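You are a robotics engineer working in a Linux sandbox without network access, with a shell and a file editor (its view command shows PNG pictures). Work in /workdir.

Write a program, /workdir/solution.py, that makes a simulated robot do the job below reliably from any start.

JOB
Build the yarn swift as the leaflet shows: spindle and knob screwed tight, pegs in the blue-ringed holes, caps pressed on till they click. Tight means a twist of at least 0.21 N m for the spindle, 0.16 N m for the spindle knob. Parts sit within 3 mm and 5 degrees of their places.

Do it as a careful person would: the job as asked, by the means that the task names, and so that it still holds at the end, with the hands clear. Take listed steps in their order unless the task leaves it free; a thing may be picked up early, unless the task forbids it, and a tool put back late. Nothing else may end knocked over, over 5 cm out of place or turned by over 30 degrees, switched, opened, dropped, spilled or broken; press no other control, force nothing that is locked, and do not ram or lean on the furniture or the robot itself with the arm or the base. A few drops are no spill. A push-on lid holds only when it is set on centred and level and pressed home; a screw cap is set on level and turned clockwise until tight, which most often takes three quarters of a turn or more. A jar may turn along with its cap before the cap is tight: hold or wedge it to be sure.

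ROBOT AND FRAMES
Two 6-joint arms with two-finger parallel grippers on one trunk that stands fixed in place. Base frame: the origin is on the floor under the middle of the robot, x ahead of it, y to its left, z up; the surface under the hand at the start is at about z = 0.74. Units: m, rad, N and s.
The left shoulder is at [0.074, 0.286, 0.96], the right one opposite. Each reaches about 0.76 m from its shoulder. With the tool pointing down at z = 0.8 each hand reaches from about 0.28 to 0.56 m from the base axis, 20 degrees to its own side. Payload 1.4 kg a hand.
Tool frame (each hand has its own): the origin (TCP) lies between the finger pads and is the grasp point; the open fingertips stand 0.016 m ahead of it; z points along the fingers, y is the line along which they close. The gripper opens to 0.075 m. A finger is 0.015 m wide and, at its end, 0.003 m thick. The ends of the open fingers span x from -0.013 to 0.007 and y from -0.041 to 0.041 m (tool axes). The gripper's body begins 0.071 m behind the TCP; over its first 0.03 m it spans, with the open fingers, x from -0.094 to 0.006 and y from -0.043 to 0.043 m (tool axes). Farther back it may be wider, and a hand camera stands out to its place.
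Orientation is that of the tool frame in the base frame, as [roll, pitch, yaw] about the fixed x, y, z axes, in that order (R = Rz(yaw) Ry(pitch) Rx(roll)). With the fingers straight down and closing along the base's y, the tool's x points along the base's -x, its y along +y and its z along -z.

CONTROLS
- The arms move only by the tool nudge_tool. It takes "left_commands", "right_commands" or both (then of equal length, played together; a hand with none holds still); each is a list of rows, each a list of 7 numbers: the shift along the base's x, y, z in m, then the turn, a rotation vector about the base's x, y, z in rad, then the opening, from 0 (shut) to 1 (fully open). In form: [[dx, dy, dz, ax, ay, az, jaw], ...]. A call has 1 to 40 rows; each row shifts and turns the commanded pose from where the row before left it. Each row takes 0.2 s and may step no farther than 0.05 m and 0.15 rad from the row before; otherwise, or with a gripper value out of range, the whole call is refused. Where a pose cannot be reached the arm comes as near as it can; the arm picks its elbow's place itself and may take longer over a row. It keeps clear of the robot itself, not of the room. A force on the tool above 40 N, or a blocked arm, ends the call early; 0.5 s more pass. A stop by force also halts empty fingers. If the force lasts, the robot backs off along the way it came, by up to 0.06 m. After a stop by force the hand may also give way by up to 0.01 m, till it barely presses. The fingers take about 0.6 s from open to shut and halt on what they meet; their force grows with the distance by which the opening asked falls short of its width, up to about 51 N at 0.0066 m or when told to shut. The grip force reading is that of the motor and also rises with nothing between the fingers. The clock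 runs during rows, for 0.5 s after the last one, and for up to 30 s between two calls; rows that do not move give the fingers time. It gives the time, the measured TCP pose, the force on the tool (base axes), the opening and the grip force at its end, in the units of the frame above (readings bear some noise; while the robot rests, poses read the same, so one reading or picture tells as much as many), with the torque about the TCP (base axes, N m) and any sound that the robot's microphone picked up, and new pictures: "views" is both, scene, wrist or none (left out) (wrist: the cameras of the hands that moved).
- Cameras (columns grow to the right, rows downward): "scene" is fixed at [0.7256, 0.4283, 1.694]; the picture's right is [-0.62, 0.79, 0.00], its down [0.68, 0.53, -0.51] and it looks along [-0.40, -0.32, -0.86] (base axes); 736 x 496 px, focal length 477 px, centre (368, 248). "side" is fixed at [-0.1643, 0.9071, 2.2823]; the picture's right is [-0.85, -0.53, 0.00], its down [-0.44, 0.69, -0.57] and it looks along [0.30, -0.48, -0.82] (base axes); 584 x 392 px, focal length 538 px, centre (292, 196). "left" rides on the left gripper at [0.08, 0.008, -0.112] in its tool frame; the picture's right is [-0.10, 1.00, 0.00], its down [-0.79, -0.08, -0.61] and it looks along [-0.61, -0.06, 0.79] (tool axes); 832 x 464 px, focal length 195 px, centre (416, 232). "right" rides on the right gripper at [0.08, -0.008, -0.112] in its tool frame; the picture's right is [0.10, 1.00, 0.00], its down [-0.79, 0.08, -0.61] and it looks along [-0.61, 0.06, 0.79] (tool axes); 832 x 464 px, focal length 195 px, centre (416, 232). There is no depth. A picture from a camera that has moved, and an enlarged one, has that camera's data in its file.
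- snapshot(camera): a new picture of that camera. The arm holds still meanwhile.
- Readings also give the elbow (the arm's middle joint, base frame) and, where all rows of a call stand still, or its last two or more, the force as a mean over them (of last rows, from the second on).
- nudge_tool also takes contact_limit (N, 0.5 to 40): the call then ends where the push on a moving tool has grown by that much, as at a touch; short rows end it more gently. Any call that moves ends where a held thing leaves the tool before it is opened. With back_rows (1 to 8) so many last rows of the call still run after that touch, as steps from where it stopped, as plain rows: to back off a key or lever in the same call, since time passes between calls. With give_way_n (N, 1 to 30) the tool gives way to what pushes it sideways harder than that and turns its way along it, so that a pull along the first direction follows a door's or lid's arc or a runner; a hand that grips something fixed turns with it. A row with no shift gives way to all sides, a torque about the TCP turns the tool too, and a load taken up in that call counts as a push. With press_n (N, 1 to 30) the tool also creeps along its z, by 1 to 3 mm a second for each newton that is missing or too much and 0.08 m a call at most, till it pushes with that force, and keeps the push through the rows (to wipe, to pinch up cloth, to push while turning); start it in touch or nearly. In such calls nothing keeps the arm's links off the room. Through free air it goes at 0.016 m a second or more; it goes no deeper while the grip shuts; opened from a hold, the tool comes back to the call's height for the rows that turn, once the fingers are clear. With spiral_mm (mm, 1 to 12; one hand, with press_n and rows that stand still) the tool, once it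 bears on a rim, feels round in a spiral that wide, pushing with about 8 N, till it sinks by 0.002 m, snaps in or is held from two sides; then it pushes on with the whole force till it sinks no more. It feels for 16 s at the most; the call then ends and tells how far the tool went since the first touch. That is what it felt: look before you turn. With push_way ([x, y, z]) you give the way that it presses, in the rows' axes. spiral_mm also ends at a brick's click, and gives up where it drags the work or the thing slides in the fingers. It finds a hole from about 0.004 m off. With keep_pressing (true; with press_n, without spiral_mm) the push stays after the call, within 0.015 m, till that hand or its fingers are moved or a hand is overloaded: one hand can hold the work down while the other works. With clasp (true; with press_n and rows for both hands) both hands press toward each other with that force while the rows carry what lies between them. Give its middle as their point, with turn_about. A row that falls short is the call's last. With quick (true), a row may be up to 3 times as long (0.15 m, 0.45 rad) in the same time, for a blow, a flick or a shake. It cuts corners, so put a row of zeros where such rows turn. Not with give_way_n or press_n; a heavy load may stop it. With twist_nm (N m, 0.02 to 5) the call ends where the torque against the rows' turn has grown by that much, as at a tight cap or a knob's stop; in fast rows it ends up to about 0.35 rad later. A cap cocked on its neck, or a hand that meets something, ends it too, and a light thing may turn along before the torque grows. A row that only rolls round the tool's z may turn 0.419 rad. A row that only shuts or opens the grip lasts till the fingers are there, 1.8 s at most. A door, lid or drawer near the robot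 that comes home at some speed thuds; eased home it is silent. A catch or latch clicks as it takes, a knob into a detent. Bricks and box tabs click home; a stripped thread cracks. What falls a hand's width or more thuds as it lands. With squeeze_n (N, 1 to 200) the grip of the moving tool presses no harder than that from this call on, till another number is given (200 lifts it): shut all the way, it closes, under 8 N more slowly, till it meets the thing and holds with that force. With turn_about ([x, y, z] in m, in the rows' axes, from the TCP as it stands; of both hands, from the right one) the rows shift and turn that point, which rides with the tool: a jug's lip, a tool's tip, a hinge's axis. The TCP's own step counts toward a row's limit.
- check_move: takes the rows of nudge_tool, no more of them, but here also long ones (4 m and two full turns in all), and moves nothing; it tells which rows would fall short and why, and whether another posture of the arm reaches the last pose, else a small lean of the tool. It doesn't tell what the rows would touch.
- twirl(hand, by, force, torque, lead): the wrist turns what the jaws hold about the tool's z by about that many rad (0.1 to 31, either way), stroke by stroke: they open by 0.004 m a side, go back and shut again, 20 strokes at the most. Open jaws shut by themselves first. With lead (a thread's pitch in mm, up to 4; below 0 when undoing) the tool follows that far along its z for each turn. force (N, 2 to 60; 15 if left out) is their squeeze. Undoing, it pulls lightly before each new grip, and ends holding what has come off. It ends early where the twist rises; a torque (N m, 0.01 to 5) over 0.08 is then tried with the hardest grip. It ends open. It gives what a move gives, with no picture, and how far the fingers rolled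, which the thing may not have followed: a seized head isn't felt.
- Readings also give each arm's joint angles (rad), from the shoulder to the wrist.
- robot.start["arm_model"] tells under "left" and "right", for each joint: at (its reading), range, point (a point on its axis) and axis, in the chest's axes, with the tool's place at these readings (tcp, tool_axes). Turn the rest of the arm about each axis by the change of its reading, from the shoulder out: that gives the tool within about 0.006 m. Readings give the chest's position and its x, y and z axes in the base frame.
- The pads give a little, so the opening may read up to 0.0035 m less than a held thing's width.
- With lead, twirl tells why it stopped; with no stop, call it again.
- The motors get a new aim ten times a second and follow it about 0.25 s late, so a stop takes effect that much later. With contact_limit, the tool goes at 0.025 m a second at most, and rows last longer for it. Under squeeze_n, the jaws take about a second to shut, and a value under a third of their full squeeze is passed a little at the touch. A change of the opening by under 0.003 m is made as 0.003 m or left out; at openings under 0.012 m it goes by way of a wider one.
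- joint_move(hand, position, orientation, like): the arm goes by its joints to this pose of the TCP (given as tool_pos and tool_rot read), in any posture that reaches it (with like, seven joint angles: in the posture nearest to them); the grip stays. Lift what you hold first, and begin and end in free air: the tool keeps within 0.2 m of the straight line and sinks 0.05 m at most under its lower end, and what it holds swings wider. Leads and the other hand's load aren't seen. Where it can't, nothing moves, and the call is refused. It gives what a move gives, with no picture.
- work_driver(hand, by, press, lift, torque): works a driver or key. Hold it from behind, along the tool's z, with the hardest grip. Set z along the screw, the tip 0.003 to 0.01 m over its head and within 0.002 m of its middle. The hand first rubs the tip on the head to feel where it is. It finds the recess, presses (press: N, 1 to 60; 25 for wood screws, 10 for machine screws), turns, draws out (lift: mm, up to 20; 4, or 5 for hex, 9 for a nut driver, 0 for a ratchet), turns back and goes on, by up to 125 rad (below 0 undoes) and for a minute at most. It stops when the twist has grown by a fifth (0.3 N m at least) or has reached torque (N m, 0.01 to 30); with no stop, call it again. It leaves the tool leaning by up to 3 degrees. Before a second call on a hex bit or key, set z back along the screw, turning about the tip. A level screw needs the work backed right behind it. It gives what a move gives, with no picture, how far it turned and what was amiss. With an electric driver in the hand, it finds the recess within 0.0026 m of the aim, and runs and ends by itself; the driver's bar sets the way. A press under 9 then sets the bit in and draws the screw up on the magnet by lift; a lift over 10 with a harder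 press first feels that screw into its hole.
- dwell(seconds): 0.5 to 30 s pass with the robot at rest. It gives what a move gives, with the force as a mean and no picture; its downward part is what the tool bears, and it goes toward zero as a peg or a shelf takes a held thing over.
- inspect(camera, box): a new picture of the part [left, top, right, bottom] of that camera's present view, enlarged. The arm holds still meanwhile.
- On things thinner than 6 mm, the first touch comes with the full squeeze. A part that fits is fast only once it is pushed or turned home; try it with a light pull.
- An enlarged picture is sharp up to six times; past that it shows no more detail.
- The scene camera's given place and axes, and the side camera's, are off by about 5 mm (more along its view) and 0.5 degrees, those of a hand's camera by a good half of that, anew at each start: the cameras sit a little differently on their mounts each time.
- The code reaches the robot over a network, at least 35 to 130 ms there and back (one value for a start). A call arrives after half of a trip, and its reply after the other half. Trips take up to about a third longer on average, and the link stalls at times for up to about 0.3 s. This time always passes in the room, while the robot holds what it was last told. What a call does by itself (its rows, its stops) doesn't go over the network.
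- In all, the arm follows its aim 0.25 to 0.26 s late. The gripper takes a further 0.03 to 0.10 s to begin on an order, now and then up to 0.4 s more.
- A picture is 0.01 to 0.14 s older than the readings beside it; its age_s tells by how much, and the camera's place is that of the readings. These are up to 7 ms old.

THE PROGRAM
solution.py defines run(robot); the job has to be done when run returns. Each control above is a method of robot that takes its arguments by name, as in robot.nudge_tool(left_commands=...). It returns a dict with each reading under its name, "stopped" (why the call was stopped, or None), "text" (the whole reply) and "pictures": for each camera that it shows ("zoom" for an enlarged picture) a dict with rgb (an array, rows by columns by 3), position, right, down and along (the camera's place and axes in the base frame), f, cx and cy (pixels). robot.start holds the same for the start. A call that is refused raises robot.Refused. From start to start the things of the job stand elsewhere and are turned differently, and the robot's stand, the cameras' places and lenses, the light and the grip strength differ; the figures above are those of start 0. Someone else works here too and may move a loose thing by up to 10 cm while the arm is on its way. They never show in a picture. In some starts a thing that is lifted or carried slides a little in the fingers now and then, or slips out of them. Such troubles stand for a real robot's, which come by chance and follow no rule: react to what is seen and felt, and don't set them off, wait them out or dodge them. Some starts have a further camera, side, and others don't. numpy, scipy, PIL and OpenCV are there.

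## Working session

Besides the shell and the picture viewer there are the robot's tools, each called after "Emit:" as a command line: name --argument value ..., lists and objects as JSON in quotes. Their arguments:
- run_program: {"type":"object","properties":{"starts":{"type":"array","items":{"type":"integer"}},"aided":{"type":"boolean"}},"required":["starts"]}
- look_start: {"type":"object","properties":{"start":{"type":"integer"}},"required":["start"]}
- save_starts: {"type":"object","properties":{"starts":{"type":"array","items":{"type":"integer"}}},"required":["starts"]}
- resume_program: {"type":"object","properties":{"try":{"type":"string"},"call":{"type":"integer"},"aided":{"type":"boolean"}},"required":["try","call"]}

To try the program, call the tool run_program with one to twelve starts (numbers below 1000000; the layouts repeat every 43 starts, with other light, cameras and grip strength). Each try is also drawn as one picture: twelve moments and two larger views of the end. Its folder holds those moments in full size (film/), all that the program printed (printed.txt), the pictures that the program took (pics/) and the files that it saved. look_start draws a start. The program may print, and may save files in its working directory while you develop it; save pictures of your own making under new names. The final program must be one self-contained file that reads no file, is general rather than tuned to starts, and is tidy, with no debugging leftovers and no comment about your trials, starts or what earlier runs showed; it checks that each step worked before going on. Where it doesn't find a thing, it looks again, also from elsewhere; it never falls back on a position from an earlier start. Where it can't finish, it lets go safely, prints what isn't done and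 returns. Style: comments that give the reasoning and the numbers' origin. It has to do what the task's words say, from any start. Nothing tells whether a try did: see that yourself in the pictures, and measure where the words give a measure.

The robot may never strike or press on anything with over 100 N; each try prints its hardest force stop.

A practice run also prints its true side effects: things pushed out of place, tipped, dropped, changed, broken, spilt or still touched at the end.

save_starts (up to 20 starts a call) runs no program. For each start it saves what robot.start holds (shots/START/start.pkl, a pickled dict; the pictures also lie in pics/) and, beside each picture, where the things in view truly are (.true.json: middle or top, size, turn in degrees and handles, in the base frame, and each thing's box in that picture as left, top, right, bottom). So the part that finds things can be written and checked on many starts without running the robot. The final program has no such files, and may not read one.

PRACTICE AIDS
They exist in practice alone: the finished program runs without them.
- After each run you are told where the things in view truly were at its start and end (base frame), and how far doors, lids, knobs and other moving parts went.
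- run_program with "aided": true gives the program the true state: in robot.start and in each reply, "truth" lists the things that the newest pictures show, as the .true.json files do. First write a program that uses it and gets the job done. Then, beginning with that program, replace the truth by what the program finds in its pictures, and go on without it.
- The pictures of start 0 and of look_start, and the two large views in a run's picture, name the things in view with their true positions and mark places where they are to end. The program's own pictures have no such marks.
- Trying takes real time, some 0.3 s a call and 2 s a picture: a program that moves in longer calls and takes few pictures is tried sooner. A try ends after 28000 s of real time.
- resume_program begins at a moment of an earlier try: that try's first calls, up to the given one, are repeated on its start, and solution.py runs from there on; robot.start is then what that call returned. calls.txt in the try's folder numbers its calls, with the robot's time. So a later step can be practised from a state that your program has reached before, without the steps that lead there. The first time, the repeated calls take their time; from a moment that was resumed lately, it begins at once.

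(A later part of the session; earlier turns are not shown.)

```bash
cd /workdir; cat src/d_kinematics.py src/e_arm.py src/g_bench.py src/h_survey.py
```

```text
# ---------------------------------------------------------------- kinematics
# Lengths (m) and ranges are those of robot.start["arm_model"]. The joints, from the shoulder out:
# swing about z, three bends in the arm's plane, a sideways tilt, and the roll.

SHOULDER = np.array([0.02, 0, 0])
LINKS = np.array([0.264, 0.2523, 0.074])
ELBOW_KINK = 0.2403
WRIST_TO_TCP = np.array([0.0443, 0, 0.1667])
LOWEST = np.array([-2.58, -1.535, 0.035, -1.535, -1.535, -2.059])
HIGHEST = np.array([2.58, 2.059, 3.054, 1.535, 1.535, 2.059])
DOWN = np.diag([-1.0, 1.0, -1.0])


def skeleton(q):
    """Shoulder, elbow, wrist bend and wrist, in the frame of the arm's foot."""
    leans = np.array([q[1], q[1] + q[2] - ELBOW_KINK, q[1] + q[2] + q[3]])
    links = LINKS[:, None] * np.c_[np.sin(leans), np.zeros(3), np.cos(leans)]
    return np.cumsum(np.vstack([SHOULDER, links]), 0) @ rot(Z * q[0]).T


def forward(q):
    R = rot(Z * q[0]) @ rot(Y * (q[1] + q[2] + q[3])) @ rot(X * q[4]) @ rot(Z * q[5])
    return pose(skeleton(q)[-1] + R @ WRIST_TO_TCP, R)


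def inverse(T):
    """The elbow-up joint angles for a TCP pose, or for an array of poses; one too far away gives a straight arm."""
    x, y, z = np.moveaxis(T[..., :3, 3] - T[..., :3, :3] @ WRIST_TO_TCP, -1, 0)
    heading = np.arctan2(y, x)
    cos, sin = np.cos(heading)[..., None], np.sin(heading)[..., None]
    ahead, aside = cos * T[..., 0, :3] + sin * T[..., 1, :3], cos * T[..., 1, :3] - sin * T[..., 0, :3]
    pitch = np.arctan2(ahead[..., 2], T[..., 2, 2]) % (2 * np.pi)
    out, up = np.hypot(x, y) - SHOULDER[0] - LINKS[2] * np.sin(pitch), z - LINKS[2] * np.cos(pitch)
    bend = np.arccos(np.clip((out ** 2 + up ** 2 - LINKS[0] ** 2 - LINKS[1] ** 2) / (2 * LINKS[0] * LINKS[1]), -1, 1))
    lean = np.arctan2(out, up) - np.arctan2(LINKS[1] * np.sin(bend), LINKS[0] + LINKS[1] * np.cos(bend))
    elbow = bend + ELBOW_KINK
    return np.stack([heading, lean, elbow, pitch - lean - elbow, -np.arcsin(np.clip(aside[..., 2], -1, 1)),
                     np.arctan2(aside[..., 0], aside[..., 1])], -1)


def slack(q):
    """How far (rad) the joints are from their limits and the elbow from straight, where it lifts badly."""
    return np.minimum(np.minimum(q - LOWEST, HIGHEST - q).min(-1), q[..., 2] - ELBOW_KINK - 0.35)


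# ---------------------------------------------------------------- an arm, and where it truly is

# The ways in which an arm differs from its readings, as slices of one error vector: each joint's
# zero, the pose of the arm's foot, the camera on its mount, each joint's backlash, and what is left
# over at one resting place. A Kalman filter learns them from every picture of the hand's camera.
ZEROS, FOOT, MOUNT, BACKLASH, PASSING = (slice(i, i + 6) for i in range(0, 30, 6))
ERROR_SPREAD = np.r_[np.array([1.5, 1.5, 1.5, 3, 2, 3]) * DEG, [10 * MM] * 3, [1 * DEG] * 3,
                     [1.5 * MM] * 3, [0.3 * DEG] * 3, [0.1 * DEG] * 6, [0.07 * DEG] * 6]
# Each joint is a spring (N m / rad) with dry friction, which stops it this far short of its aim.
# Both follow from how far the readings trail the command, in free air and against the table.
STIFFNESS = np.array([80, 80, 80, 10, 10, 10])
FRICTION = np.array([0.18, 0.5, 0.38, 0.32, 0.4, 0.28]) * DEG
FULL_OPENING = 0.075


class Arm:
    def __init__(self, robot, side):
        self.robot, self.side = robot, side
        start = robot.start
        self.chest = pose(start["chest position"], np.array(start["chest axes"]).T)
        self.foot = self.chest @ pose([0.06, 0.3 if side == "left" else -0.3, 0])
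        self.mirror = np.ones(6) if side == "left" else np.array([-1, 1, 1, 1, -1, -1])
        self.error, self.doubt = np.zeros(30), np.diag(ERROR_SPREAD ** 2)
        self.q = self.read_joints(start)
        self.mount = inv(self.foot @ forward(self.q)) @ camera_pose(start["pictures"][side])
        self.aim, self.way, self.opening = self.q.copy(), np.zeros(6), FULL_OPENING
        self.camera = Body(side + " camera")
        self.hand = Body(side + " hand", parent=self.camera)
        self.held, self.moves_in_step = None, 2
        self.take_in(start)

    # ---- readings

    def read_joints(self, reply):
        turn = Rotation.from_euler("xyz", reply[self.side + "_tool_rot"]).as_matrix()
        return inverse(inv(self.foot) @ pose(reply[self.side + "_tool_pos"], turn))

    def take_in(self, reply):
        q = self.read_joints(reply)
        moved, self.q, self.reply = q - self.q, q, reply
        self.way = np.clip(self.way + moved / (0.15 * DEG), -1, 1)
        keep = np.ones(30)
        keep[PASSING] = np.exp(-np.abs(moved) / (1.5 * DEG))
        self.error *= keep
        self.doubt = self.doubt * np.outer(keep, keep) + np.diag((1 - keep ** 2) * ERROR_SPREAD ** 2)
        self.doubt[ZEROS, ZEROS] += np.eye(6) * (0.05 * DEG) ** 2 * norm(moved)
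        self.width = reply[self.side + "_grip_width"]
        self.hand.shape = hand_shape(round(self.width / MM))
        self.place_bodies()

    def true_tcp(self, q, error=None):
        error = self.error if error is None else error
        return stepped(self.foot, error[FOOT]) @ forward(q + error[ZEROS] - error[BACKLASH] * self.way + error[PASSING])

    def true_camera(self, error):
        return self.true_tcp(self.q, error) @ stepped(self.mount, error[MOUNT])

    def place_bodies(self):
        T = self.true_camera(self.error)
        self.rates = np.array([step_between(T, self.true_camera(self.error + 1e-5 * e)) for e in np.eye(30)]).T / 1e-5
        self.camera.put(T, self.rates @ self.doubt @ self.rates.T + spread(0.1, 0.1, 0.02, 0.02))
        self.hand.put(self.true_tcp(self.q))
        self.expected = T, self.camera.cov

    def learn(self):
        """Take over what a fit has made of the camera's pose."""
        T, cov = self.expected
        gain = self.doubt @ self.rates.T @ np.linalg.inv(cov)
        self.error = self.error + gain @ step_between(T, self.camera.T)
        self.doubt = self.doubt - gain @ (cov - self.camera.cov) @ gain.T
        self.place_bodies()

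    def joints_for(self, T):
        """The readings at which the TCP is truly at T."""
        error = self.error
        return inverse(inv(stepped(self.foot, error[FOOT])) @ T) - error[ZEROS] + error[BACKLASH] * self.way - error[PASSING]

    @property
    def grasp(self):
        """The hand's pose in the frame of what it holds."""
        return inv(self.held.T) @ self.hand.T

    def outline(self, q, opening=None):
        """The hand, wrist, forearm and upper arm as bodies, at these readings."""
        hand = Body("hand", hand_shape(round((self.width if opening is None else opening) / MM)), self.true_tcp(q))
        joints = apply(stepped(self.foot, self.error[FOOT]), skeleton(q + self.error[ZEROS]))
        links = [Body("link", shape, pose(a, swing(Z, b - a))) for shape, a, b in zip(LINK_SHAPES, joints, joints[1:])]
        return [hand, *links[::-1]]

    # ---- moving

    def spring(self, q, force, point, torque=np.zeros(3)):
        """How far the aim must lie past q to exert this force, at this point of the tool frame, and torque."""
        T = forward(q) @ pose(point)
        rates = np.array([step_between(T, forward(q + 1e-5 * e) @ pose(point)) for e in np.eye(6)]) / 1e-5
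        return rates @ np.r_[force, torque] / STIFFNESS

    def sag(self, q):
        if self.held is None:
            return np.zeros(6)
        return self.spring(q, Z * self.held.shape.weight, apply(inv(self.grasp), self.held.shape.middle))

    def rows(self, aims):
        """The rows that take the commanded pose through these joint angles."""
        poses = [self.foot @ forward(q) for q in [self.aim, *aims]]
        self.aim = aims[-1]
        return [[*map(float, step_between(a, b)), self.opening / FULL_OPENING] for a, b in zip(poses, poses[1:])]

    def send(self, rows, **options):
        for first in range(0, len(rows), 40):
            self.take_in(self.robot.nudge_tool(**{self.side + "_commands": rows[first:first + 40]}, **options))
            if self.reply["stopped"]:
                self.lose_step()
            if self.held and self.opening == 0 and self.width < 0.005:
                raise Slipped
            if self.reply["stopped"]:
                break
        return self.reply

    def lose_step(self):
        """The commanded pose is no longer known: take it to be where the arm rests, and correct that as it moves."""
        self.aim, self.moves_in_step = self.q + self.sag(self.q), 0

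    def run(self, path, pace=1.0, **options):
        """Take the aim through a path of joint angles, in rows of up to 0.04 m and 0.13 rad at full pace."""
        aims = [self.aim]
        for q in path:
            start = aims[-1]
            poses = [forward(start + (q - start) * share) for share in np.linspace(0, 1, 7)]
            steps = [step_between(a, b) for a, b in zip(poses, poses[1:])]
            count = int(6 * max(max(norm(step[:3]) / 0.04, norm(step[3:]) / 0.13) for step in steps) / pace) + 1
            aims += [start + (q - start) * (i + 1) / count for i in range(count)]
        return self.send(self.rows(aims[1:]), **options)

    def steer(self, path, pace=1.0, press=None, **options):
        """Take the readings through a path: each joint is aimed past its goal by its sag and friction.

        With press, it is aimed farther still, so that the held part bears down with so many newtons.
        """
        aims, last = [], self.q
        lag = np.clip(self.aim - self.q - self.sag(self.q), -FRICTION, FRICTION)
        for q in path:
            share = np.clip((q - last) / (0.15 * DEG), -1, 1)
            lag = lag + np.abs(share) * (np.sign(share) * FRICTION - lag)
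            aims.append(q + self.sag(q) + lag + (self.spring(q, -Z * press, self.working_point) if press else 0))
            last = q
        if not self.run(aims, pace, **options)["stopped"] and press is None:
            # What is still amiss after a move in free air shows where the command really stands.
            self.moves_in_step += 1
            self.aim = self.aim + (self.q - last) * max(0.1, 1 / self.moves_in_step)

    @property
    def working_point(self):
        return inv(self.grasp)[:3, 3] if self.held else np.zeros(3)

    def line(self, T, pace=0.5, press=None, **options):
        """Move the TCP straight to its true pose T."""
        step = step_between(self.hand.T, T)
        count = int(max(norm(step[:3]) / 0.02, norm(step[3:]) / 0.1)) + 1
        path = [self.joints_for(stepped(self.hand.T, step * (i + 1) / count)) for i in range(count)]
        self.steer(path, pace, press, **options)

    def rise(self, height):
        """Go straight up, as far toward this height as the arm reaches."""
        for share in (1, 0.7, 0.4):
            T = shifted(self.hand.T, Z * height * share)
            if slack(self.joints_for(T)) > -0.1:
                break
        self.line(T)

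    def jaws(self, opening, **options):
        self.opening = float(np.clip(opening, 0, FULL_OPENING))
        self.send(self.rows([self.aim] * 2), **options)


# ---------------------------------------------------------------- looking and moving about the table

def clearance(movers, obstacle, enough):
    """The least distance between the movers and an obstacle, up to enough."""
    for mover in movers:
        if norm(mover.middle - obstacle.middle) - mover.shape.radius - obstacle.shape.radius < enough:
            T = inv(obstacle.T) @ mover.T
            enough = obstacle.shape.gap(apply(T, mover.shape.points), enough)
            enough = mover.shape.gap(apply(inv(T), obstacle.shape.points), enough) if enough > 0 else enough
    return enough


def room(movers, obstacles, enough):
    for obstacle in obstacles:
        enough = clearance(movers, obstacle, enough)
        if enough <= 0:
            break
    return enough


class Bench:
    """The arms and all that is known of the things on the table."""

    def __init__(self, robot):
        self.robot = robot
        self.left, self.right = self.arms = Arm(robot, "left"), Arm(robot, "right")
        self.stand = Body("stand", STAND, self.left.chest)
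        self.cameras = {name: Body(name, T=camera_pose(data), cov=spread(6, 6, 0.6, 0.6))
                        for name, data in robot.start["pictures"].items()} | {arm.side: arm.camera for arm in self.arms}
        self.things = []
        self.random = np.random.default_rng(0)

    def other(self, arm):
        return self.left if arm is self.right else self.right

    def picture(self, name, box=None):
        """A new picture from a hand's camera or a fixed one, whole or of an enlarged part."""
        if box is None:
            data = self.robot.snapshot(camera=name)["pictures"][name]
        else:
            data = self.robot.inspect(camera=name, box=box)["pictures"]["zoom"]
        robot = [self.stand]
        for arm in self.arms:
            robot += arm.outline(arm.q)[:3] if arm.side == name else arm.outline(arm.q)
            if arm.side == name:
                robot[-3].attach(arm.camera)
        return Picture(data, self.cameras[name], robot)

    def obstacles(self, arm, but=()):
        return [body for body in self.things if not any(body.rides_on(gone) for gone in (arm.camera, *but))] + [self.stand]

    def zoom(self, name, wide, points, margin):
        """An enlarged picture of the points and a margin (m) round them, or None if they are out of view."""
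        pixels = wide.project(points)
        border = margin * wide.f / max(0.05, (np.mean(points, 0) - wide.camera.p) @ wide.camera.axis)
        low, high = pixels.min(0) - border, pixels.max(0) + border
        half = wide.size / 2 * np.clip(np.max((high - low) / wide.size), 1 / 6, 1)
        centre = np.clip((low + high) / 2, half, wide.size - half)
        return self.picture(name, [int(v) for v in (*(centre - half), *(centre + half))]) if wide.holds((low + high) / 2) else None

    def look(self, arm, at=(), zoom=(), reaches=(6, 3, 1.5, 0.8)):
        """Measure the hand's true pose and these bodies' poses in one fit. Returns how well each thing matched."""
        pictures = [self.picture(arm.side)]
        pictures += filter(None, [self.zoom(arm.side, pictures[0], np.atleast_2d(points), 0.03) for points in zoom])
        for body in at:
            body.cov = body.play
        matches = fit(pictures, self.things, [arm.camera, *at], self.things, reaches)
        arm.learn()
        self.pictures = pictures
        return matches

    def travel(self, arm, goal):
        """Bring the arm to these readings by a way that keeps it and its load 15 mm from all else."""
        obstacles = self.obstacles(arm) + self.other(arm).outline(self.other(arm).q)
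        load = [(body.shape, inv(arm.hand.T) @ body.T) for body in self.things if body.rides_on(arm.camera)]
        levers = np.array([0.55, 0.55, 0.45, 0.3, 0.25, 0.25 if load else 0.13])

        def room_at(q, enough):
            movers = arm.outline(q)[:3]
            return room(movers + [Body("load", shape, movers[0].T @ T) for shape, T in load], obstacles, enough)

        def raised(q, height):
            return np.clip(arm.joints_for(shifted(arm.true_tcp(q), Z * height)), LOWEST + 0.1, HIGHEST - 0.1)

        def detours():
            yield []
            for height in (0.03, 0.06, 0.1, 0.15):
                yield [raised(arm.q, height), raised(goal, height)]
            for _ in range(150):
                heights = self.random.uniform(0, 0.15, 3)
                between = arm.q + (goal - arm.q) * self.random.uniform(0, 1, 6) + self.random.normal(0, 0.2, 6)
                yield [raised(arm.q, heights[0]), raised(between, heights[1]), raised(goal, heights[2])]

        # Where the way begins or ends close to something, the margin grows with the distance from there.
        ends = [(q, room_at(q, 0.015) - 1 * MM) for q in (arm.q, goal)]
        for vias in detours():
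            path = [arm.q, *vias, goal]
            steps = np.vstack([np.linspace(a, b, int(norm((b - a) * levers) / 0.015) + 2) for a, b in zip(path, path[1:])])
            margins = np.min([gap + 0.15 * np.linalg.norm((steps - q) * levers, axis=1) for q, gap in ends], 0).clip(max=0.015)
            if all(slack(q) > 0 for q in vias) and all(
                    room_at(steps[i], 0.016) >= margins[i] for i in self.random.permutation(len(steps))):
                arm.steer(path[1:], 0.8 if load else 1.0)
                return
        raise Trouble(f"no free way for the {arm.side} arm")


# ---------------------------------------------------------------- the survey

# Readings of the left arm (the right one mirrors them): folded out of the way, and four views that
# cover its half of the table from 0.2 m above the pegs and turn every joint.
PARKED = np.array([1.0, -0.25, 2.0, 1.25, 0, 0])
VIEWS = np.array([[0.0, -0.25, 1.85, 1.2, 0, 0], [0.15, 0.3, 1.45, 1.2, 0.3, 1.5],
                  [-0.2, 0.25, 1.55, 1.25, -0.3, -1.5], [-0.8, 0.0, 1.75, 0.9, 0, 0.6]])


class Kit:
    """The parts of the swift, and the other things on the table."""

    def __init__(self):
        self.pale_foot, self.dark_foot = Body("pale foot", PALE_FOOT), Body("dark foot", DARK_FOOT)
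        self.pale_arm, self.dark_arm = Body("pale arm", PALE_ARM), Body("dark arm", DARK_ARM)
        self.spindle, self.bush, self.knob = Body("spindle", SPINDLE), Body("bush", BUSH), Body("knob", KNOB)
        self.pegs, self.caps = [Body("peg", PEG) for _ in range(4)], [Body("cap", CAP) for _ in range(4)]
        self.rack, self.rest, self.leaflet = Body("rack", FULL_RACK), Body("rest", REST), Body("leaflet", LEAFLET)


def park(bench, arm):
    if norm(arm.q - PARKED * arm.mirror) > 0.05:
        bench.travel(arm, PARKED * arm.mirror)


def find_table(picture):
    """The table lies where its mat takes in the most green, counted in squares of a centimetre."""
    grid = np.stack(np.meshgrid(np.arange(0, 1.4, 0.01), np.arange(-1.2, 1.2, 0.01), TABLE_TOP), -1)[:, :, 0]
    green = Evidence(picture, []).at(grid, COLOUR["mat"])[0].clip(-0.15)
    taken_in = cv2.boxFilter(green, -1, tuple(np.round(TABLE.solids[0].corners.max(0)[:2] * 200).astype(int)),
                             borderType=cv2.BORDER_CONSTANT)
    table = Body("table", TABLE, pose(grid.reshape(-1, 3)[taken_in.argmax()]), cov=spread(20, 0.3, 0.02, 0.5))
    if fit([picture], [table], [table, picture.camera], [table], (30, 15, 8, 4, 2))[table][0] < 0.3:
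        raise Trouble("the table's edges weren't found")
    return table


def tour(bench, arm, views, reaches):
    """Take a picture at each view and learn the arm's errors from it. Returns them, placed by all that was learnt."""
    stills = []
    for view in views:
        bench.travel(arm, view * arm.mirror)
        picture = bench.picture(arm.side)
        fit([picture], bench.things, [arm.camera], bench.things, reaches[2 * bool(stills):])
        arm.learn()
        stills.append((arm.q, picture.keep()))
    for q, picture in stills:
        picture.camera.put(arm.true_tcp(q) @ stepped(arm.mount, arm.error[MOUNT]), spread(4, 4, 0.6, 0.6))
    park(bench, arm)
    return [picture for _, picture in stills]


def other_views(bench, arm):
    return tour(bench, arm, VIEWS[1:] + bench.random.uniform(-0.15, 0.15, (3, 6)) * [2, 0.5, 0.5, 1, 1, 2], (12, 8, 5, 3, 2))


def find_groups(bench, pictures, groups, least):
    """Find what is missing of these groups, then fit all things and cameras together and drop the poor matches."""
    views = [Evidence(picture, bench.things) for picture in pictures]
    for group in groups:
        find(bench, views, [body for body in group if body not in bench.things])
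    found = [body for group in groups for body in group if body in bench.things]
    for picture in pictures:
        picture.camera.cov = spread(4, 4, 0.6, 0.6)
    matches = fit(pictures, bench.things, found + [picture.camera for picture in pictures], bench.things, (8, 5, 3, 2))
    print(' '.join(f'{b.name} {matches[b][0]:.2f}' for b in found))
    for body in found:
        if matches[body][0] < least:
            bench.things.remove(body)
    return [body for group in groups for body in group if body not in bench.things]


def survey(bench, kit):
    """The table, as the scene camera sees it, is the frame in which all else is measured."""
    for arm in bench.arms:
        park(bench, arm)
    pictures = [bench.picture("scene")]
    bench.things.append(find_table(pictures[0]))
    for arm in bench.arms:
        pictures += tour(bench, arm, VIEWS, (80, 50, 30, 15, 8, 4, 2))

    def find_all(groups, needless=()):
        # The second round has better placed cameras; the later ones have new views as well.
        for number, least in enumerate((0.64, 0.6, 0.5, 0.35)):
            if number > 1:
                pictures.extend(picture for arm in bench.arms for picture in other_views(bench, arm))
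            missing = [body for body in find_groups(bench, pictures, groups, least) if not number or body not in needless]
            if not missing:
                return
        raise Trouble(f"the {missing[0].name} wasn't found")

    find_all([[kit.leaflet], [kit.rack], [kit.pale_foot, kit.pale_arm], [kit.dark_foot, kit.dark_arm], [kit.rest]], [kit.rest])
    kit.rack.shape = RACK
    for peg, hole in zip(kit.pegs, RACK_HOLES):
        peg.put(kit.rack.T @ pose(hole), spread(2, 1, 2, 2))
    bench.things += kit.pegs
    find_all([kit.caps, [kit.bush], [kit.spindle, kit.knob]])
```

```bash
cd /workdir; cat src/i_plan.py src/j_hands.py src/k_job.py
```

```text
# ---------------------------------------------------------------- choosing grips and places

# The point between the pads, 7.5 mm short of the fingertips, that is brought onto a part's axis.
PAD = np.array([-1, 0, 7]) * MM


@functools.cache
def grips(shape):
    """Ways to hold a part: the hand's poses in its frame, and a cost for the less firm ones.

    Places are (x, z, cost) in mm. A bar is taken just beside its notch, where the fingers clear the bar
    that crosses it, or farther out if need be. The hand may lean about the line between its pads.
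    """
    top = shape.solids[0].corners[:, 2].max() / MM
    places = {SPINDLE: [(0, 10, 0), (0, 36, 1)], BUSH: [(0, 6, 0)], KNOB: [(0, 17, 0)], CAP: [(0, 10, 0)],
              PEG: [(0, 80, 0), (0, 60, 0.3)]}.get(shape) or [
        (x, top - depth, cost + 0.8 * (depth < 5)) for depth in (9, 4)
        for x, cost in ((33, 0), (-46, 0.2), (60, 0.8), (-70, 1), (-100, 2.5))]
    holds, costs = [], []
    for (x, z, cost), lean in itertools.product(places, np.arange(-165, 181, 15) * DEG):
        # The fingertips stay 2.8 mm short of the part's far end, on which it may be standing.
        tips = 2.8 + 7.5 * abs(np.cos(lean)) + 6 * abs(np.sin(lean))
        z = max(z, tips) if np.cos(lean) > 0 else min(z, shape.high[2] / MM - tips)
        if shape.is_round or np.cos(lean) > 0.6:
            holds.append(pose(np.array([x, 0, z]) * MM, rot(Y * lean) @ DOWN) @ pose(-PAD))
            costs.append(cost)
    return np.array(holds), np.array(costs)


def width_of(shape, hold):
    """How wide the part is where the pads of this hold meet it."""
    z = apply(hold, PAD)[2]
    return 2 * max([solid.corners[:, 1].max() for solid in shape.solids
                    if solid.corners[:, 2].min() < z + 5 * MM and solid.corners[:, 2].max() > z - 5 * MM], default=0)


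def spins(shape):
    """The turns about its z that leave a part as it was, clockwise from above."""
    return np.array([flat(np.zeros(3), -a) for a in np.arange(0, 360, 15 if shape.is_round else 180) * DEG])


def nearest_spin(shape, goal, T):
    """Of the poses that are as good as the goal, the one nearest to T."""
    if shape.is_round:
        return pose(goal[:3, 3], swing(T[:3, 2], goal[:3, 2]) @ T[:3, :3])
    return max(goal @ spins(shape), key=lambda option: option[:3, 0] @ T[:3, 0])


def on_mat(table, points, margin):
    return np.all(np.abs(apply(inv(table.T), points))[:, :2] < TABLE.high[:2] - margin)


class Stances:
    """Hand poses of one arm, a row of them for each hold, and what each costs.

    Reach and the height above the table are worked out for all at once. Room among the obstacles, on
    the way down from rise above as well, is slow to work out, so that is done only when asked.
    """

    def __init__(self, arm, poses, costs, widths, obstacles, rise, sides=(0.004,)):
        self.arm, self.poses, self.widths, self.obstacles, self.sides = arm, poses, widths, obstacles, sides
        self.low, self.high = arm.joints_for(poses), arm.joints_for(pose(Z * rise) @ poses)
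        ease = np.minimum(slack(self.low), slack(self.high))
        corners = np.array([hand_shape(round((width + 2 * sides[-1]) / MM)).corners for width in widths])
        above = np.einsum("hsj,hcj->hsc", poses[..., 2, :3], corners).min(-1) + poses[..., 2, 3] - TABLE_TOP
        tilt = np.arccos(np.clip(-poses[..., 2, 2], -1, 1))
        self.costs = np.where((ease > 0.06) & (above > 0.8 * MM) & (tilt < 70 * DEG),
                              costs + 0.15 / np.abs(ease) + tilt ** 2 + 0.1 * self.low[..., 5] ** 2 + 1.5 * MM / np.abs(above), np.inf)
        self.openings = np.zeros(self.costs.shape)

    def check(self, hold, spin):
        """Add the cost of a tight squeeze, with the jaws opened less widely if that helps. False if done before."""
        if self.openings[hold, spin] or self.costs[hold, spin] == np.inf:
            return False
        low, high, options = self.low[hold, spin], self.high[hold, spin], []
        for side in self.sides:
            opening, gap = min(FULL_OPENING, self.widths[hold] + 2 * side), 0.01
            for share in (0, 0.25, 0.6, 1):
                gap = gap if gap < 1 * MM else room(self.arm.outline(low + (high - low) * share, opening)[:3], self.obstacles, gap)
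            options.append((4 * MM / gap - 0.4 + (self.sides[0] - side) / (3 * MM) if gap >= 1 * MM else np.inf, opening))
            if options[-1][0] < 1.3:
                break
        cost, self.openings[hold, spin] = min(options)
        self.costs[hold, spin] += cost
        return True

    def best(self, hold=0):
        """The cheapest checked stance of a hold: its cost, the hand's pose and the opening."""
        while self.check(hold, spin := self.costs[hold].argmin()):
            pass
        return self.costs[hold, spin], self.poses[hold, spin], self.openings[hold, spin]

    def stroke(self, hold=0):
        """The longest run of neighbouring stances, up to 150 degrees, that are all free."""
        count = self.costs.shape[1]
        for spin in range(count):
            self.check(hold, spin)
        runs = [list(itertools.takewhile(lambda spin: self.costs[hold, spin] < 5, np.arange(first, first + 11) % count))
                for first in range(count)]
        return max(runs, key=lambda run: np.sum(1 / self.costs[hold, run] + 1))


class Goal:
    """Where a part is to go: a pose on a target body, the height above that where they first touch, and if it is screwed."""

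    def __init__(self, target, local, entry=0.0, screwed=False):
        self.target, self.local, self.entry, self.screwed = target, local, entry, screwed

    @property
    def T(self):
        return self.target.T @ self.local


class Plan:
    """The cheapest way to bring a part to its goal, setting it down on the way where one grip won't do.

    Setting down passes a part from hand to hand, turns it, or stands it up: let go within 15 degrees
    of a resting tilt, it rights itself.
    """

    def __init__(self, bench, body, goal):
        self.bench, self.body, self.shape, self.goal = bench, body, body.shape, goal
        self.holds, self.costs = grips(body.shape)
        self.obstacles = [thing for thing in bench.things if not thing.rides_on(body)] + [bench.stand]
        self.at_goal = [self.giving(arm, self.holds) for arm in bench.arms]
        self.stops = []

    def stances(self, arm, poses, costs, holds, *more):
        return Stances(arm, poses, costs, [width_of(self.shape, hold) for hold in holds], self.obstacles, *more)

    def taking(self, arm, T):
        if self.shape.is_round:
            # This spin makes one pair of the stances close their fingers level.
            T = T @ flat(np.zeros(3), np.arctan2(T[2, 1], T[2, 0]))
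        poses = T @ spins(self.shape) @ self.holds[:, None]
        askew = np.abs(poses[..., 2, 1])
        return self.stances(arm, poses, self.costs[:, None] + np.where(askew < 0.7, 3 * askew ** 2, np.inf), self.holds, 0.05, (0.007, 0.003))

    def giving(self, arm, holds):
        stances = self.stances(arm, self.goal.T @ spins(self.shape) @ holds[:, None], 0, holds, self.goal.entry + 0.015)
        if self.goal.screwed:
            # Screwing takes the head from straight above, and room for strokes of 60 degrees at least.
            for number, hold in enumerate(holds):
                upright = angle(hold[:3, 2], -Z) < 12 * DEG and stances.widths[number] > 0.03
                run = stances.stroke(number) if upright else []
                stances.costs[number] = np.inf
                if len(run) > 4:
                    stances.costs[number, run[0]] = 12 / len(run)
        return stances

    def setting(self, arm, holds, T):
        level = T @ spins(self.shape) @ holds[:, None]
        poses, costs = [], []
        for lean in (0, -15, 15) if self.shape.is_round and self.shape is not PEG else (0,):
            leaning = level @ pose(R=rot(Y * lean * DEG))
            parts = leaning @ np.linalg.inv(holds)[:, None]
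            leaning[..., :2, 3] += T[:2, 3] - parts[..., :2, 3]
            leaning[..., 2, 3] += TABLE_TOP - parts[..., 2, 3] - (parts[..., 2, :3] @ self.shape.corners.T).min(-1)
            poses.append(leaning)
            costs.append(np.where(np.abs(level[..., 2, 1]) < 0.2, abs(lean) / 10, np.inf))
        return self.stances(arm, np.hstack(poses), np.hstack(costs), holds, 0.04)

    def add_stops(self, count):
        """Draw resting poses on the open mat, at an easy distance from one of the arms, till there are so many."""
        bench, shape = self.bench, self.shape
        tilts = {SPINDLE: (0, 0, 105), KNOB: (0, 0, 90), CAP: (0, 0, 90), PEG: (90,)}.get(shape, (0,))
        for attempt in range(3000):
            if len(self.stops) >= count:
                break
            turn = rot(Z * bench.random.uniform(0, 2 * np.pi)) @ rot(Y * bench.random.choice(tilts) * DEG)
            middle = bench.arms[attempt % 2].foot[:3, 3] + rot(Z * bench.random.uniform(-1.2, 1.2))[0] * bench.random.uniform(0.28, 0.5)
            middle[2] = TABLE_TOP - ((shape.corners - shape.middle) @ turn[2]).min()
            ghost = Body("ghost", shape, pose(middle - turn @ shape.middle, turn))
            margin = 0.05 - attempt * 1e-5
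            if on_mat(self.obstacles[0], apply(ghost.T, shape.corners), margin) and room([ghost], self.obstacles[1:], margin) >= margin:
                self.stops.append((ghost.T, [self.setting(arm, self.holds, ghost.T) for arm in bench.arms],
                                   [self.taking(arm, ghost.T) for arm in bench.arms]))

    # A route is its cost and a chain of (stances, hold): taking, setting down, taking again, ..., giving.

    def route_by(self, takings, held):
        return min(((3 + cost + routes[hold][0], [(stances, hold)] + routes[hold][1]) for stances, routes in zip(takings, held)
                    for hold, cost in enumerate(stances.costs.min(1))), key=lambda route: route[0])

    def routes(self):
        """The best routes to the goal from each arm and hold, and from each stop."""
        held = [[(cost, [(stances, hold)]) for hold, cost in enumerate(stances.costs.min(1))] for stances in self.at_goal]
        for _ in range(3):
            lying = [self.route_by(takings, held) for _, _, takings in self.stops]
            for (_, settings, _), (rest, chain) in zip(self.stops, lying):
                for stances, routes in zip(settings, held):
                    costs = stances.costs.min(1) + rest
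                    for hold in np.flatnonzero(costs < [route[0] for route in routes]):
                        routes[hold] = costs[hold], [(stances, hold)] + chain
        return held, lying

    def search(self, best_route):
        """Check the route that seems best till it stays so; where it is dear, draw more stops and try again."""
        for count, content in ((0, 10), (20, 18), (50, 28), (100, 1000)):
            self.add_stops(count)
            while True:
                cost, chain = best_route()
                if cost > content:
                    break
                if not any([stances.check(hold, stances.costs[hold].argmin()) for stances, hold in chain]):
                    print(f"plan {self.body.name} {cost:.1f} stops {len(self.stops)}", [(st.arm.side[0], *(apply(self.holds[h], PAD) / MM)[::2].round().astype(int).tolist(), round(np.arctan2(-self.holds[h][0, 2], -self.holds[h][2, 2]) / DEG), round(st.costs[h].min(), 1).item()) for st, h in chain])  #dbg
                    return chain[0]
        raise Trouble(f"no grip brings the {self.body.name} to its place")

    def first_grip(self):
        """The arm, the hand's pose and the opening with which to take the part from where it lies."""
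        takings = [self.taking(arm, self.body.T) for arm in self.bench.arms]
        stances, hold = self.search(lambda: self.route_by(takings, self.routes()[0]))
        return stances.arm, *stances.best(hold)[1:]

    def next_place(self, arm):
        """For the hold that the arm really has: the hand's pose to go to, and whether that is at the goal."""
        holds = arm.grasp[None]
        giving, settings = self.giving(arm, holds), []

        def best_route():
            settings.extend(self.setting(arm, holds, T) for T, _, _ in self.stops[len(settings):])
            return min([(giving.costs.min(), [(giving, 0)])] + [
                (stances.costs.min() + rest, [(stances, 0)] + chain) for stances, (rest, chain) in zip(settings, self.routes()[1])],
                key=lambda route: route[0])

        stances, _ = self.search(best_route)
        return stances.best()[1], stances is giving


# ---------------------------------------------------------------- taking, carrying and setting down

def examine(bench, arm, body):
    """Measure a loose part from close by. False if it isn't about where it was thought to be."""
    others = [thing for thing in bench.things if not thing.rides_on(body)]
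    pictures = [bench.picture(arm.side)]
    fit(pictures, others, [arm.camera], bench.things, (10, 5, 2.5, 1.2))
    arm.learn()
    near = apply(body.T, body.shape.corners) if body.shape.is_round else body.middle[None]
    pictures += filter(None, [bench.zoom(arm.side, pictures[0], near, 0.02 if body.shape.is_round else 0.06)])
    share, trial = settle(pictures, body.shape, body.T, spread(8, 5, 10, 5), others)
    print(f"examine {body.name} {share:.2f} {off(trial.T, body.T)} tilt {angle(trial.axis, Z) / DEG:.0f}")  #dbg
    shot(pictures, [trial], others + [trial], "ex")  #dbg
    if share > 0.5:
        body.put(trial.T)
        body.play = trial.play
    return share > 0.5


def seek(bench, body):
    """Find a part that has moved: in what the cameras see now, then in ever more views of the table."""
    print("seek", body.name)  #dbg
    for arm in bench.arms:
        arm.rise(0.06)
    bench.things.remove(body)
    pictures = [bench.picture(arm.side).keep() for arm in bench.arms] + [bench.picture("scene")]
    for least in (0.6, 0.55, 0.45, 0.35):
        if not find_groups(bench, pictures, [[body]], least):
            return
        for arm in sorted(bench.arms, key=lambda arm: norm(arm.foot[:3, 3] - body.p)):
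            park(bench, bench.other(arm))
            pictures += other_views(bench, arm)
    raise Trouble(f"the {body.name} wasn't found")


def square_up(arm):
    """The pads centre and square what they hold: it can only slide between them and turn about their line."""
    body, hand = arm.held, arm.hand.T
    across, pad = hand[:3, 1], apply(hand, PAD)
    if body.shape.is_round:
        turn = swing(body.axis, body.axis - across * (across @ body.axis))
    else:
        turn = swing(body.T[:3, 1], across * np.sign(across @ body.T[:3, 1]))
    T = turned(body.T, turn, pad)
    body.put(shifted(T, across * (across @ (pad - T[:3, 3]))))
    axes, lever = arm.hand.local[:3, :3], body.local[:3, 3] - apply(arm.hand.local, PAD)
    carry = np.block([[axes, np.cross(axes.T, lever).T], [np.zeros((3, 3)), axes]])
    body.play = carry @ np.diag([3 * MM, 1 * MM, 3 * MM, 0.6 * DEG, 5 * DEG, 0.6 * DEG]) ** 2 @ carry.T


def look_in_hand(bench, arm, also=(), zoom=()):
    """Measure how the held part lies in the fingers, and where these other bodies are."""
    body = arm.held
    for reaches in ((6, 3, 1.5, 0.8), (20, 12, 6, 3, 1.5, 0.8)):
        square_up(arm)
        before = body.local
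        matches = bench.look(arm, [body, *also], zoom or [body.middle], reaches)
        print(f"in hand {off(body.local, before)}", " ".join(f"{b.name} {matches[b][0]:.2f}/{matches[b][1]}" for b in [body, *also]))  #dbg
        shot(bench.pictures, bench.things, bench.things, "ih")  #dbg
        if all(matches[thing][0] > 0.55 for thing in (body, *also) if matches[thing][1] > 10):
            break
    return matches


def take(bench, plan):
    """Pick the part up. Returns the arm that holds it, or None if it lay otherwise than was thought."""
    body = plan.body
    arm, hand, arm_opening = plan.first_grip()
    hold = inv(body.T) @ hand
    park(bench, bench.other(arm))
    arm.opening = arm_opening
    bench.travel(arm, arm.joints_for(shifted(hand, Z * 0.05)))
    for height in (0.022, 0):
        before = body.T
        if not examine(bench, arm, body):
            seek(bench, body)
            return None
        body.put(nearest_spin(body.shape, body.T, before))
        hand = body.T @ hold
        stance = plan.stances(arm, hand[None, None], 0, [hold], height + 0.02, ((arm_opening - width_of(body.shape, hold)) / 2,))
        if norm(body.middle - apply(before, body.shape.middle)) > 0.015 or stance.best()[0] == np.inf:
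            return None
        arm.line(shifted(hand, Z * height))
    if norm(arm.hand.p - hand[:3, 3]) > 1 * MM:
        arm.line(hand)
    print(f"at grip {off(arm.hand.T, hand)}", end=" ")  #dbg
    arm.jaws(0)
    print(f"width {arm.width / MM:.1f}")  #dbg
    if abs(arm.width - width_of(body.shape, hold)) > 0.005:
        arm.jaws(arm_opening)
        arm.rise(0.05)
        return None
    body.attach(arm.camera)
    arm.held = body
    square_up(arm)
    arm.rise(0.05)
    look_in_hand(bench, arm)
    return arm


def let_go(arm, target=None):
    """Open the jaws and rise clear. The part now lies loose, or rides on the target."""
    body, side = arm.held, arm.width
    body.attach(target)
    arm.held = None
    arm.jaws(side + 0.01)
    top = apply(body.T, body.shape.corners)[:, 2].max()
    arm.rise(np.clip(top - arm.hand.p[2] + 0.03, 0.04, 0.07))


def set_down(bench, arm, hand):
    """Stand the held part on the table, with the hand at this pose."""
    body = arm.held
    bench.travel(arm, arm.joints_for(shifted(hand, Z * 0.03)))
    look_in_hand(bench, arm)
    T = hand @ inv(arm.grasp)
    if not body.shape.is_round:
        hand = turned(hand, swing(T[:3, 2], Z), T[:3, 3])
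    hand = shifted(hand, Z * (TABLE_TOP - apply(hand @ inv(arm.grasp), body.shape.corners)[:, 2].min()))
    arm.line(shifted(hand, Z * 0.006))
    arm.line(hand, 0.15, press=0.7)
    print(f"set down {off(arm.hand.T, hand)}")  #dbg
    let_go(arm)
    tilt = min((0, 90, 180) if body.shape is not SPINDLE else TILTS[SPINDLE], key=lambda tilt: abs(tilt * DEG - angle(body.axis, Z)))
    if tilt == 0:
        body.put(pose([*body.p[:2], TABLE_TOP], swing(body.axis, Z) @ body.T[:3, :3]))


def fetch(bench, body, goal):
    """Bring the part to just above its goal, from wherever it is. Returns the arm that holds it."""
    plan = Plan(bench, body, goal)
    for _ in range(12):
        arm = take(bench, plan)
        if arm:
            hand, at_goal = plan.next_place(arm)
            if at_goal:
                bench.travel(arm, arm.joints_for(shifted(hand, Z * (goal.entry + 0.015))))
                return arm
            set_down(bench, arm, hand)
    raise Trouble(f"the {body.name} couldn't be brought to its place")


# ---------------------------------------------------------------- fitting parts together

def carriers(body):
    """The body and those that bear it, as far as they have play."""
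    return [] if body is None else [body] * (body.play is not None) + carriers(body.parent)


def line_up(bench, arm, goal, height, aside):
    """Bring the held part to this height over its goal, by looking and correcting."""
    body = arm.held
    for _ in range(5):
        look_in_hand(bench, arm, carriers(goal.target), [np.array([goal.T[:3, 3], body.p])])
        wanted = shifted(nearest_spin(body.shape, goal.T, body.T), Z * height + aside)
        miss = step_between(body.T, wanted)
        print(f"   miss {off(body.T, wanted)}")  #dbg
        if norm(miss[:2]) < 0.7 * MM and abs(miss[2]) < 2 * MM and norm(miss[3:]) < 0.8 * DEG:
            break
        arm.line(wanted @ arm.grasp, 0.3)
        if norm(miss[:2]) < 2 * MM and abs(miss[2]) < 3 * MM and norm(miss[3:]) < 2 * DEG:
            if norm((body.p - wanted[:3, 3])[:2]) > 0.7 * MM:
                arm.line(wanted @ arm.grasp, 0.3)
            break


def lower(arm, goal, aside, press):
    """Let the held part down in steps, so that it bears with 5 N at most where it catches. Returns the height left."""
    body = arm.held
    seat = shifted(nearest_spin(body.shape, goal.T, body.T), aside)
    while True:
        height = max(0, body.p[2] - seat[2, 3] - 0.008)
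        arm.line(shifted(seat, Z * height) @ arm.grasp, 0.15, press=press if height == 0 else 0.5)
        print(f"   lower to {height / MM:.0f}: {off(body.T, seat)} F {np.round(arm.reply[arm.side + '_force'])}")  #dbg
        if height == 0 or body.p[2] - seat[2, 3] > height + 0.004:
            return body.p[2] - seat[2, 3]


# ---------------------------------------------------------------- the job

ARM_TURN = 45 * DEG
BLUE_HOLE = 0.15


def choose_site(bench, kit):
    """Where to build: clear of all else, and within reach for the bars, the screws and all four pegs."""
    table = bench.things[0]
    obstacles = [thing for thing in bench.things[1:] if thing is not kit.pale_foot] + [bench.stand]
    layers = [(PALE_FOOT, 0, 0), (DARK_FOOT, 0, 90 * DEG), (PALE_ARM, 0.054, ARM_TURN), (DARK_ARM, 0.054, ARM_TURN + 90 * DEG)]
    holes = np.array([rot(Z * (ARM_TURN + i * 90 * DEG)) @ X * BLUE_HOLE for i in range(4)])

    def strain(T):
        def beyond(arm, points, easy):
            return (max(0, np.linalg.norm((np.atleast_2d(points) - arm.foot[:3, 3])[:, :2], axis=1).max() - easy) / 0.02) ** 2

        # Upright, a hand reaches 0.46 m from its arm's foot, and 0.42 m all the way round; leaning, 0.56 m.
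        return (min(beyond(bench.left, T[:3, 3], 0.46), 4) + min(beyond(bench.right, apply(T, holes), 0.56), 6)
                + min(beyond(bench.right, T[:3, 3], 0.43), 2 + beyond(bench.left, T[:3, 3], 0.42)))

    def crowding(T):
        ghosts = [Body("ghost", shape, T @ flat(Z * z, yaw)) for shape, z, yaw in layers]
        ghosts += [Body("ghost", PEG, T @ pose(hole + Z * 0.06)) for hole in holes]
        gap = room(ghosts, obstacles, 0.06)
        return 0.05 / gap if gap > 0.008 and all(on_mat(table, apply(foot.T, foot.shape.corners), 0.01) for foot in ghosts[:2]) else np.inf

    here = kit.pale_foot.T
    sites = [flat([*bench.random.uniform([0.3, -0.15], [0.5, 0.2]), TABLE_TOP], bench.random.uniform(0, np.pi)) for _ in range(3000)]
    # Leaving the foot where it lies saves a move, which is worth some strain.
    least, best = strain(here) + crowding(here) - 1.5, None
    for T in sorted(sites, key=strain):
        if strain(T) + 0.8 > least:
            break
        least, best = min((least, best), (strain(T) + crowding(T), T), key=lambda site: site[0])
    print(f"site {least:.1f}", None if best is None else (best[:2, 3].round(3), round(yaw_of(best) / DEG)), "from", here[:2, 3].round(3))  #dbg
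    return best
```

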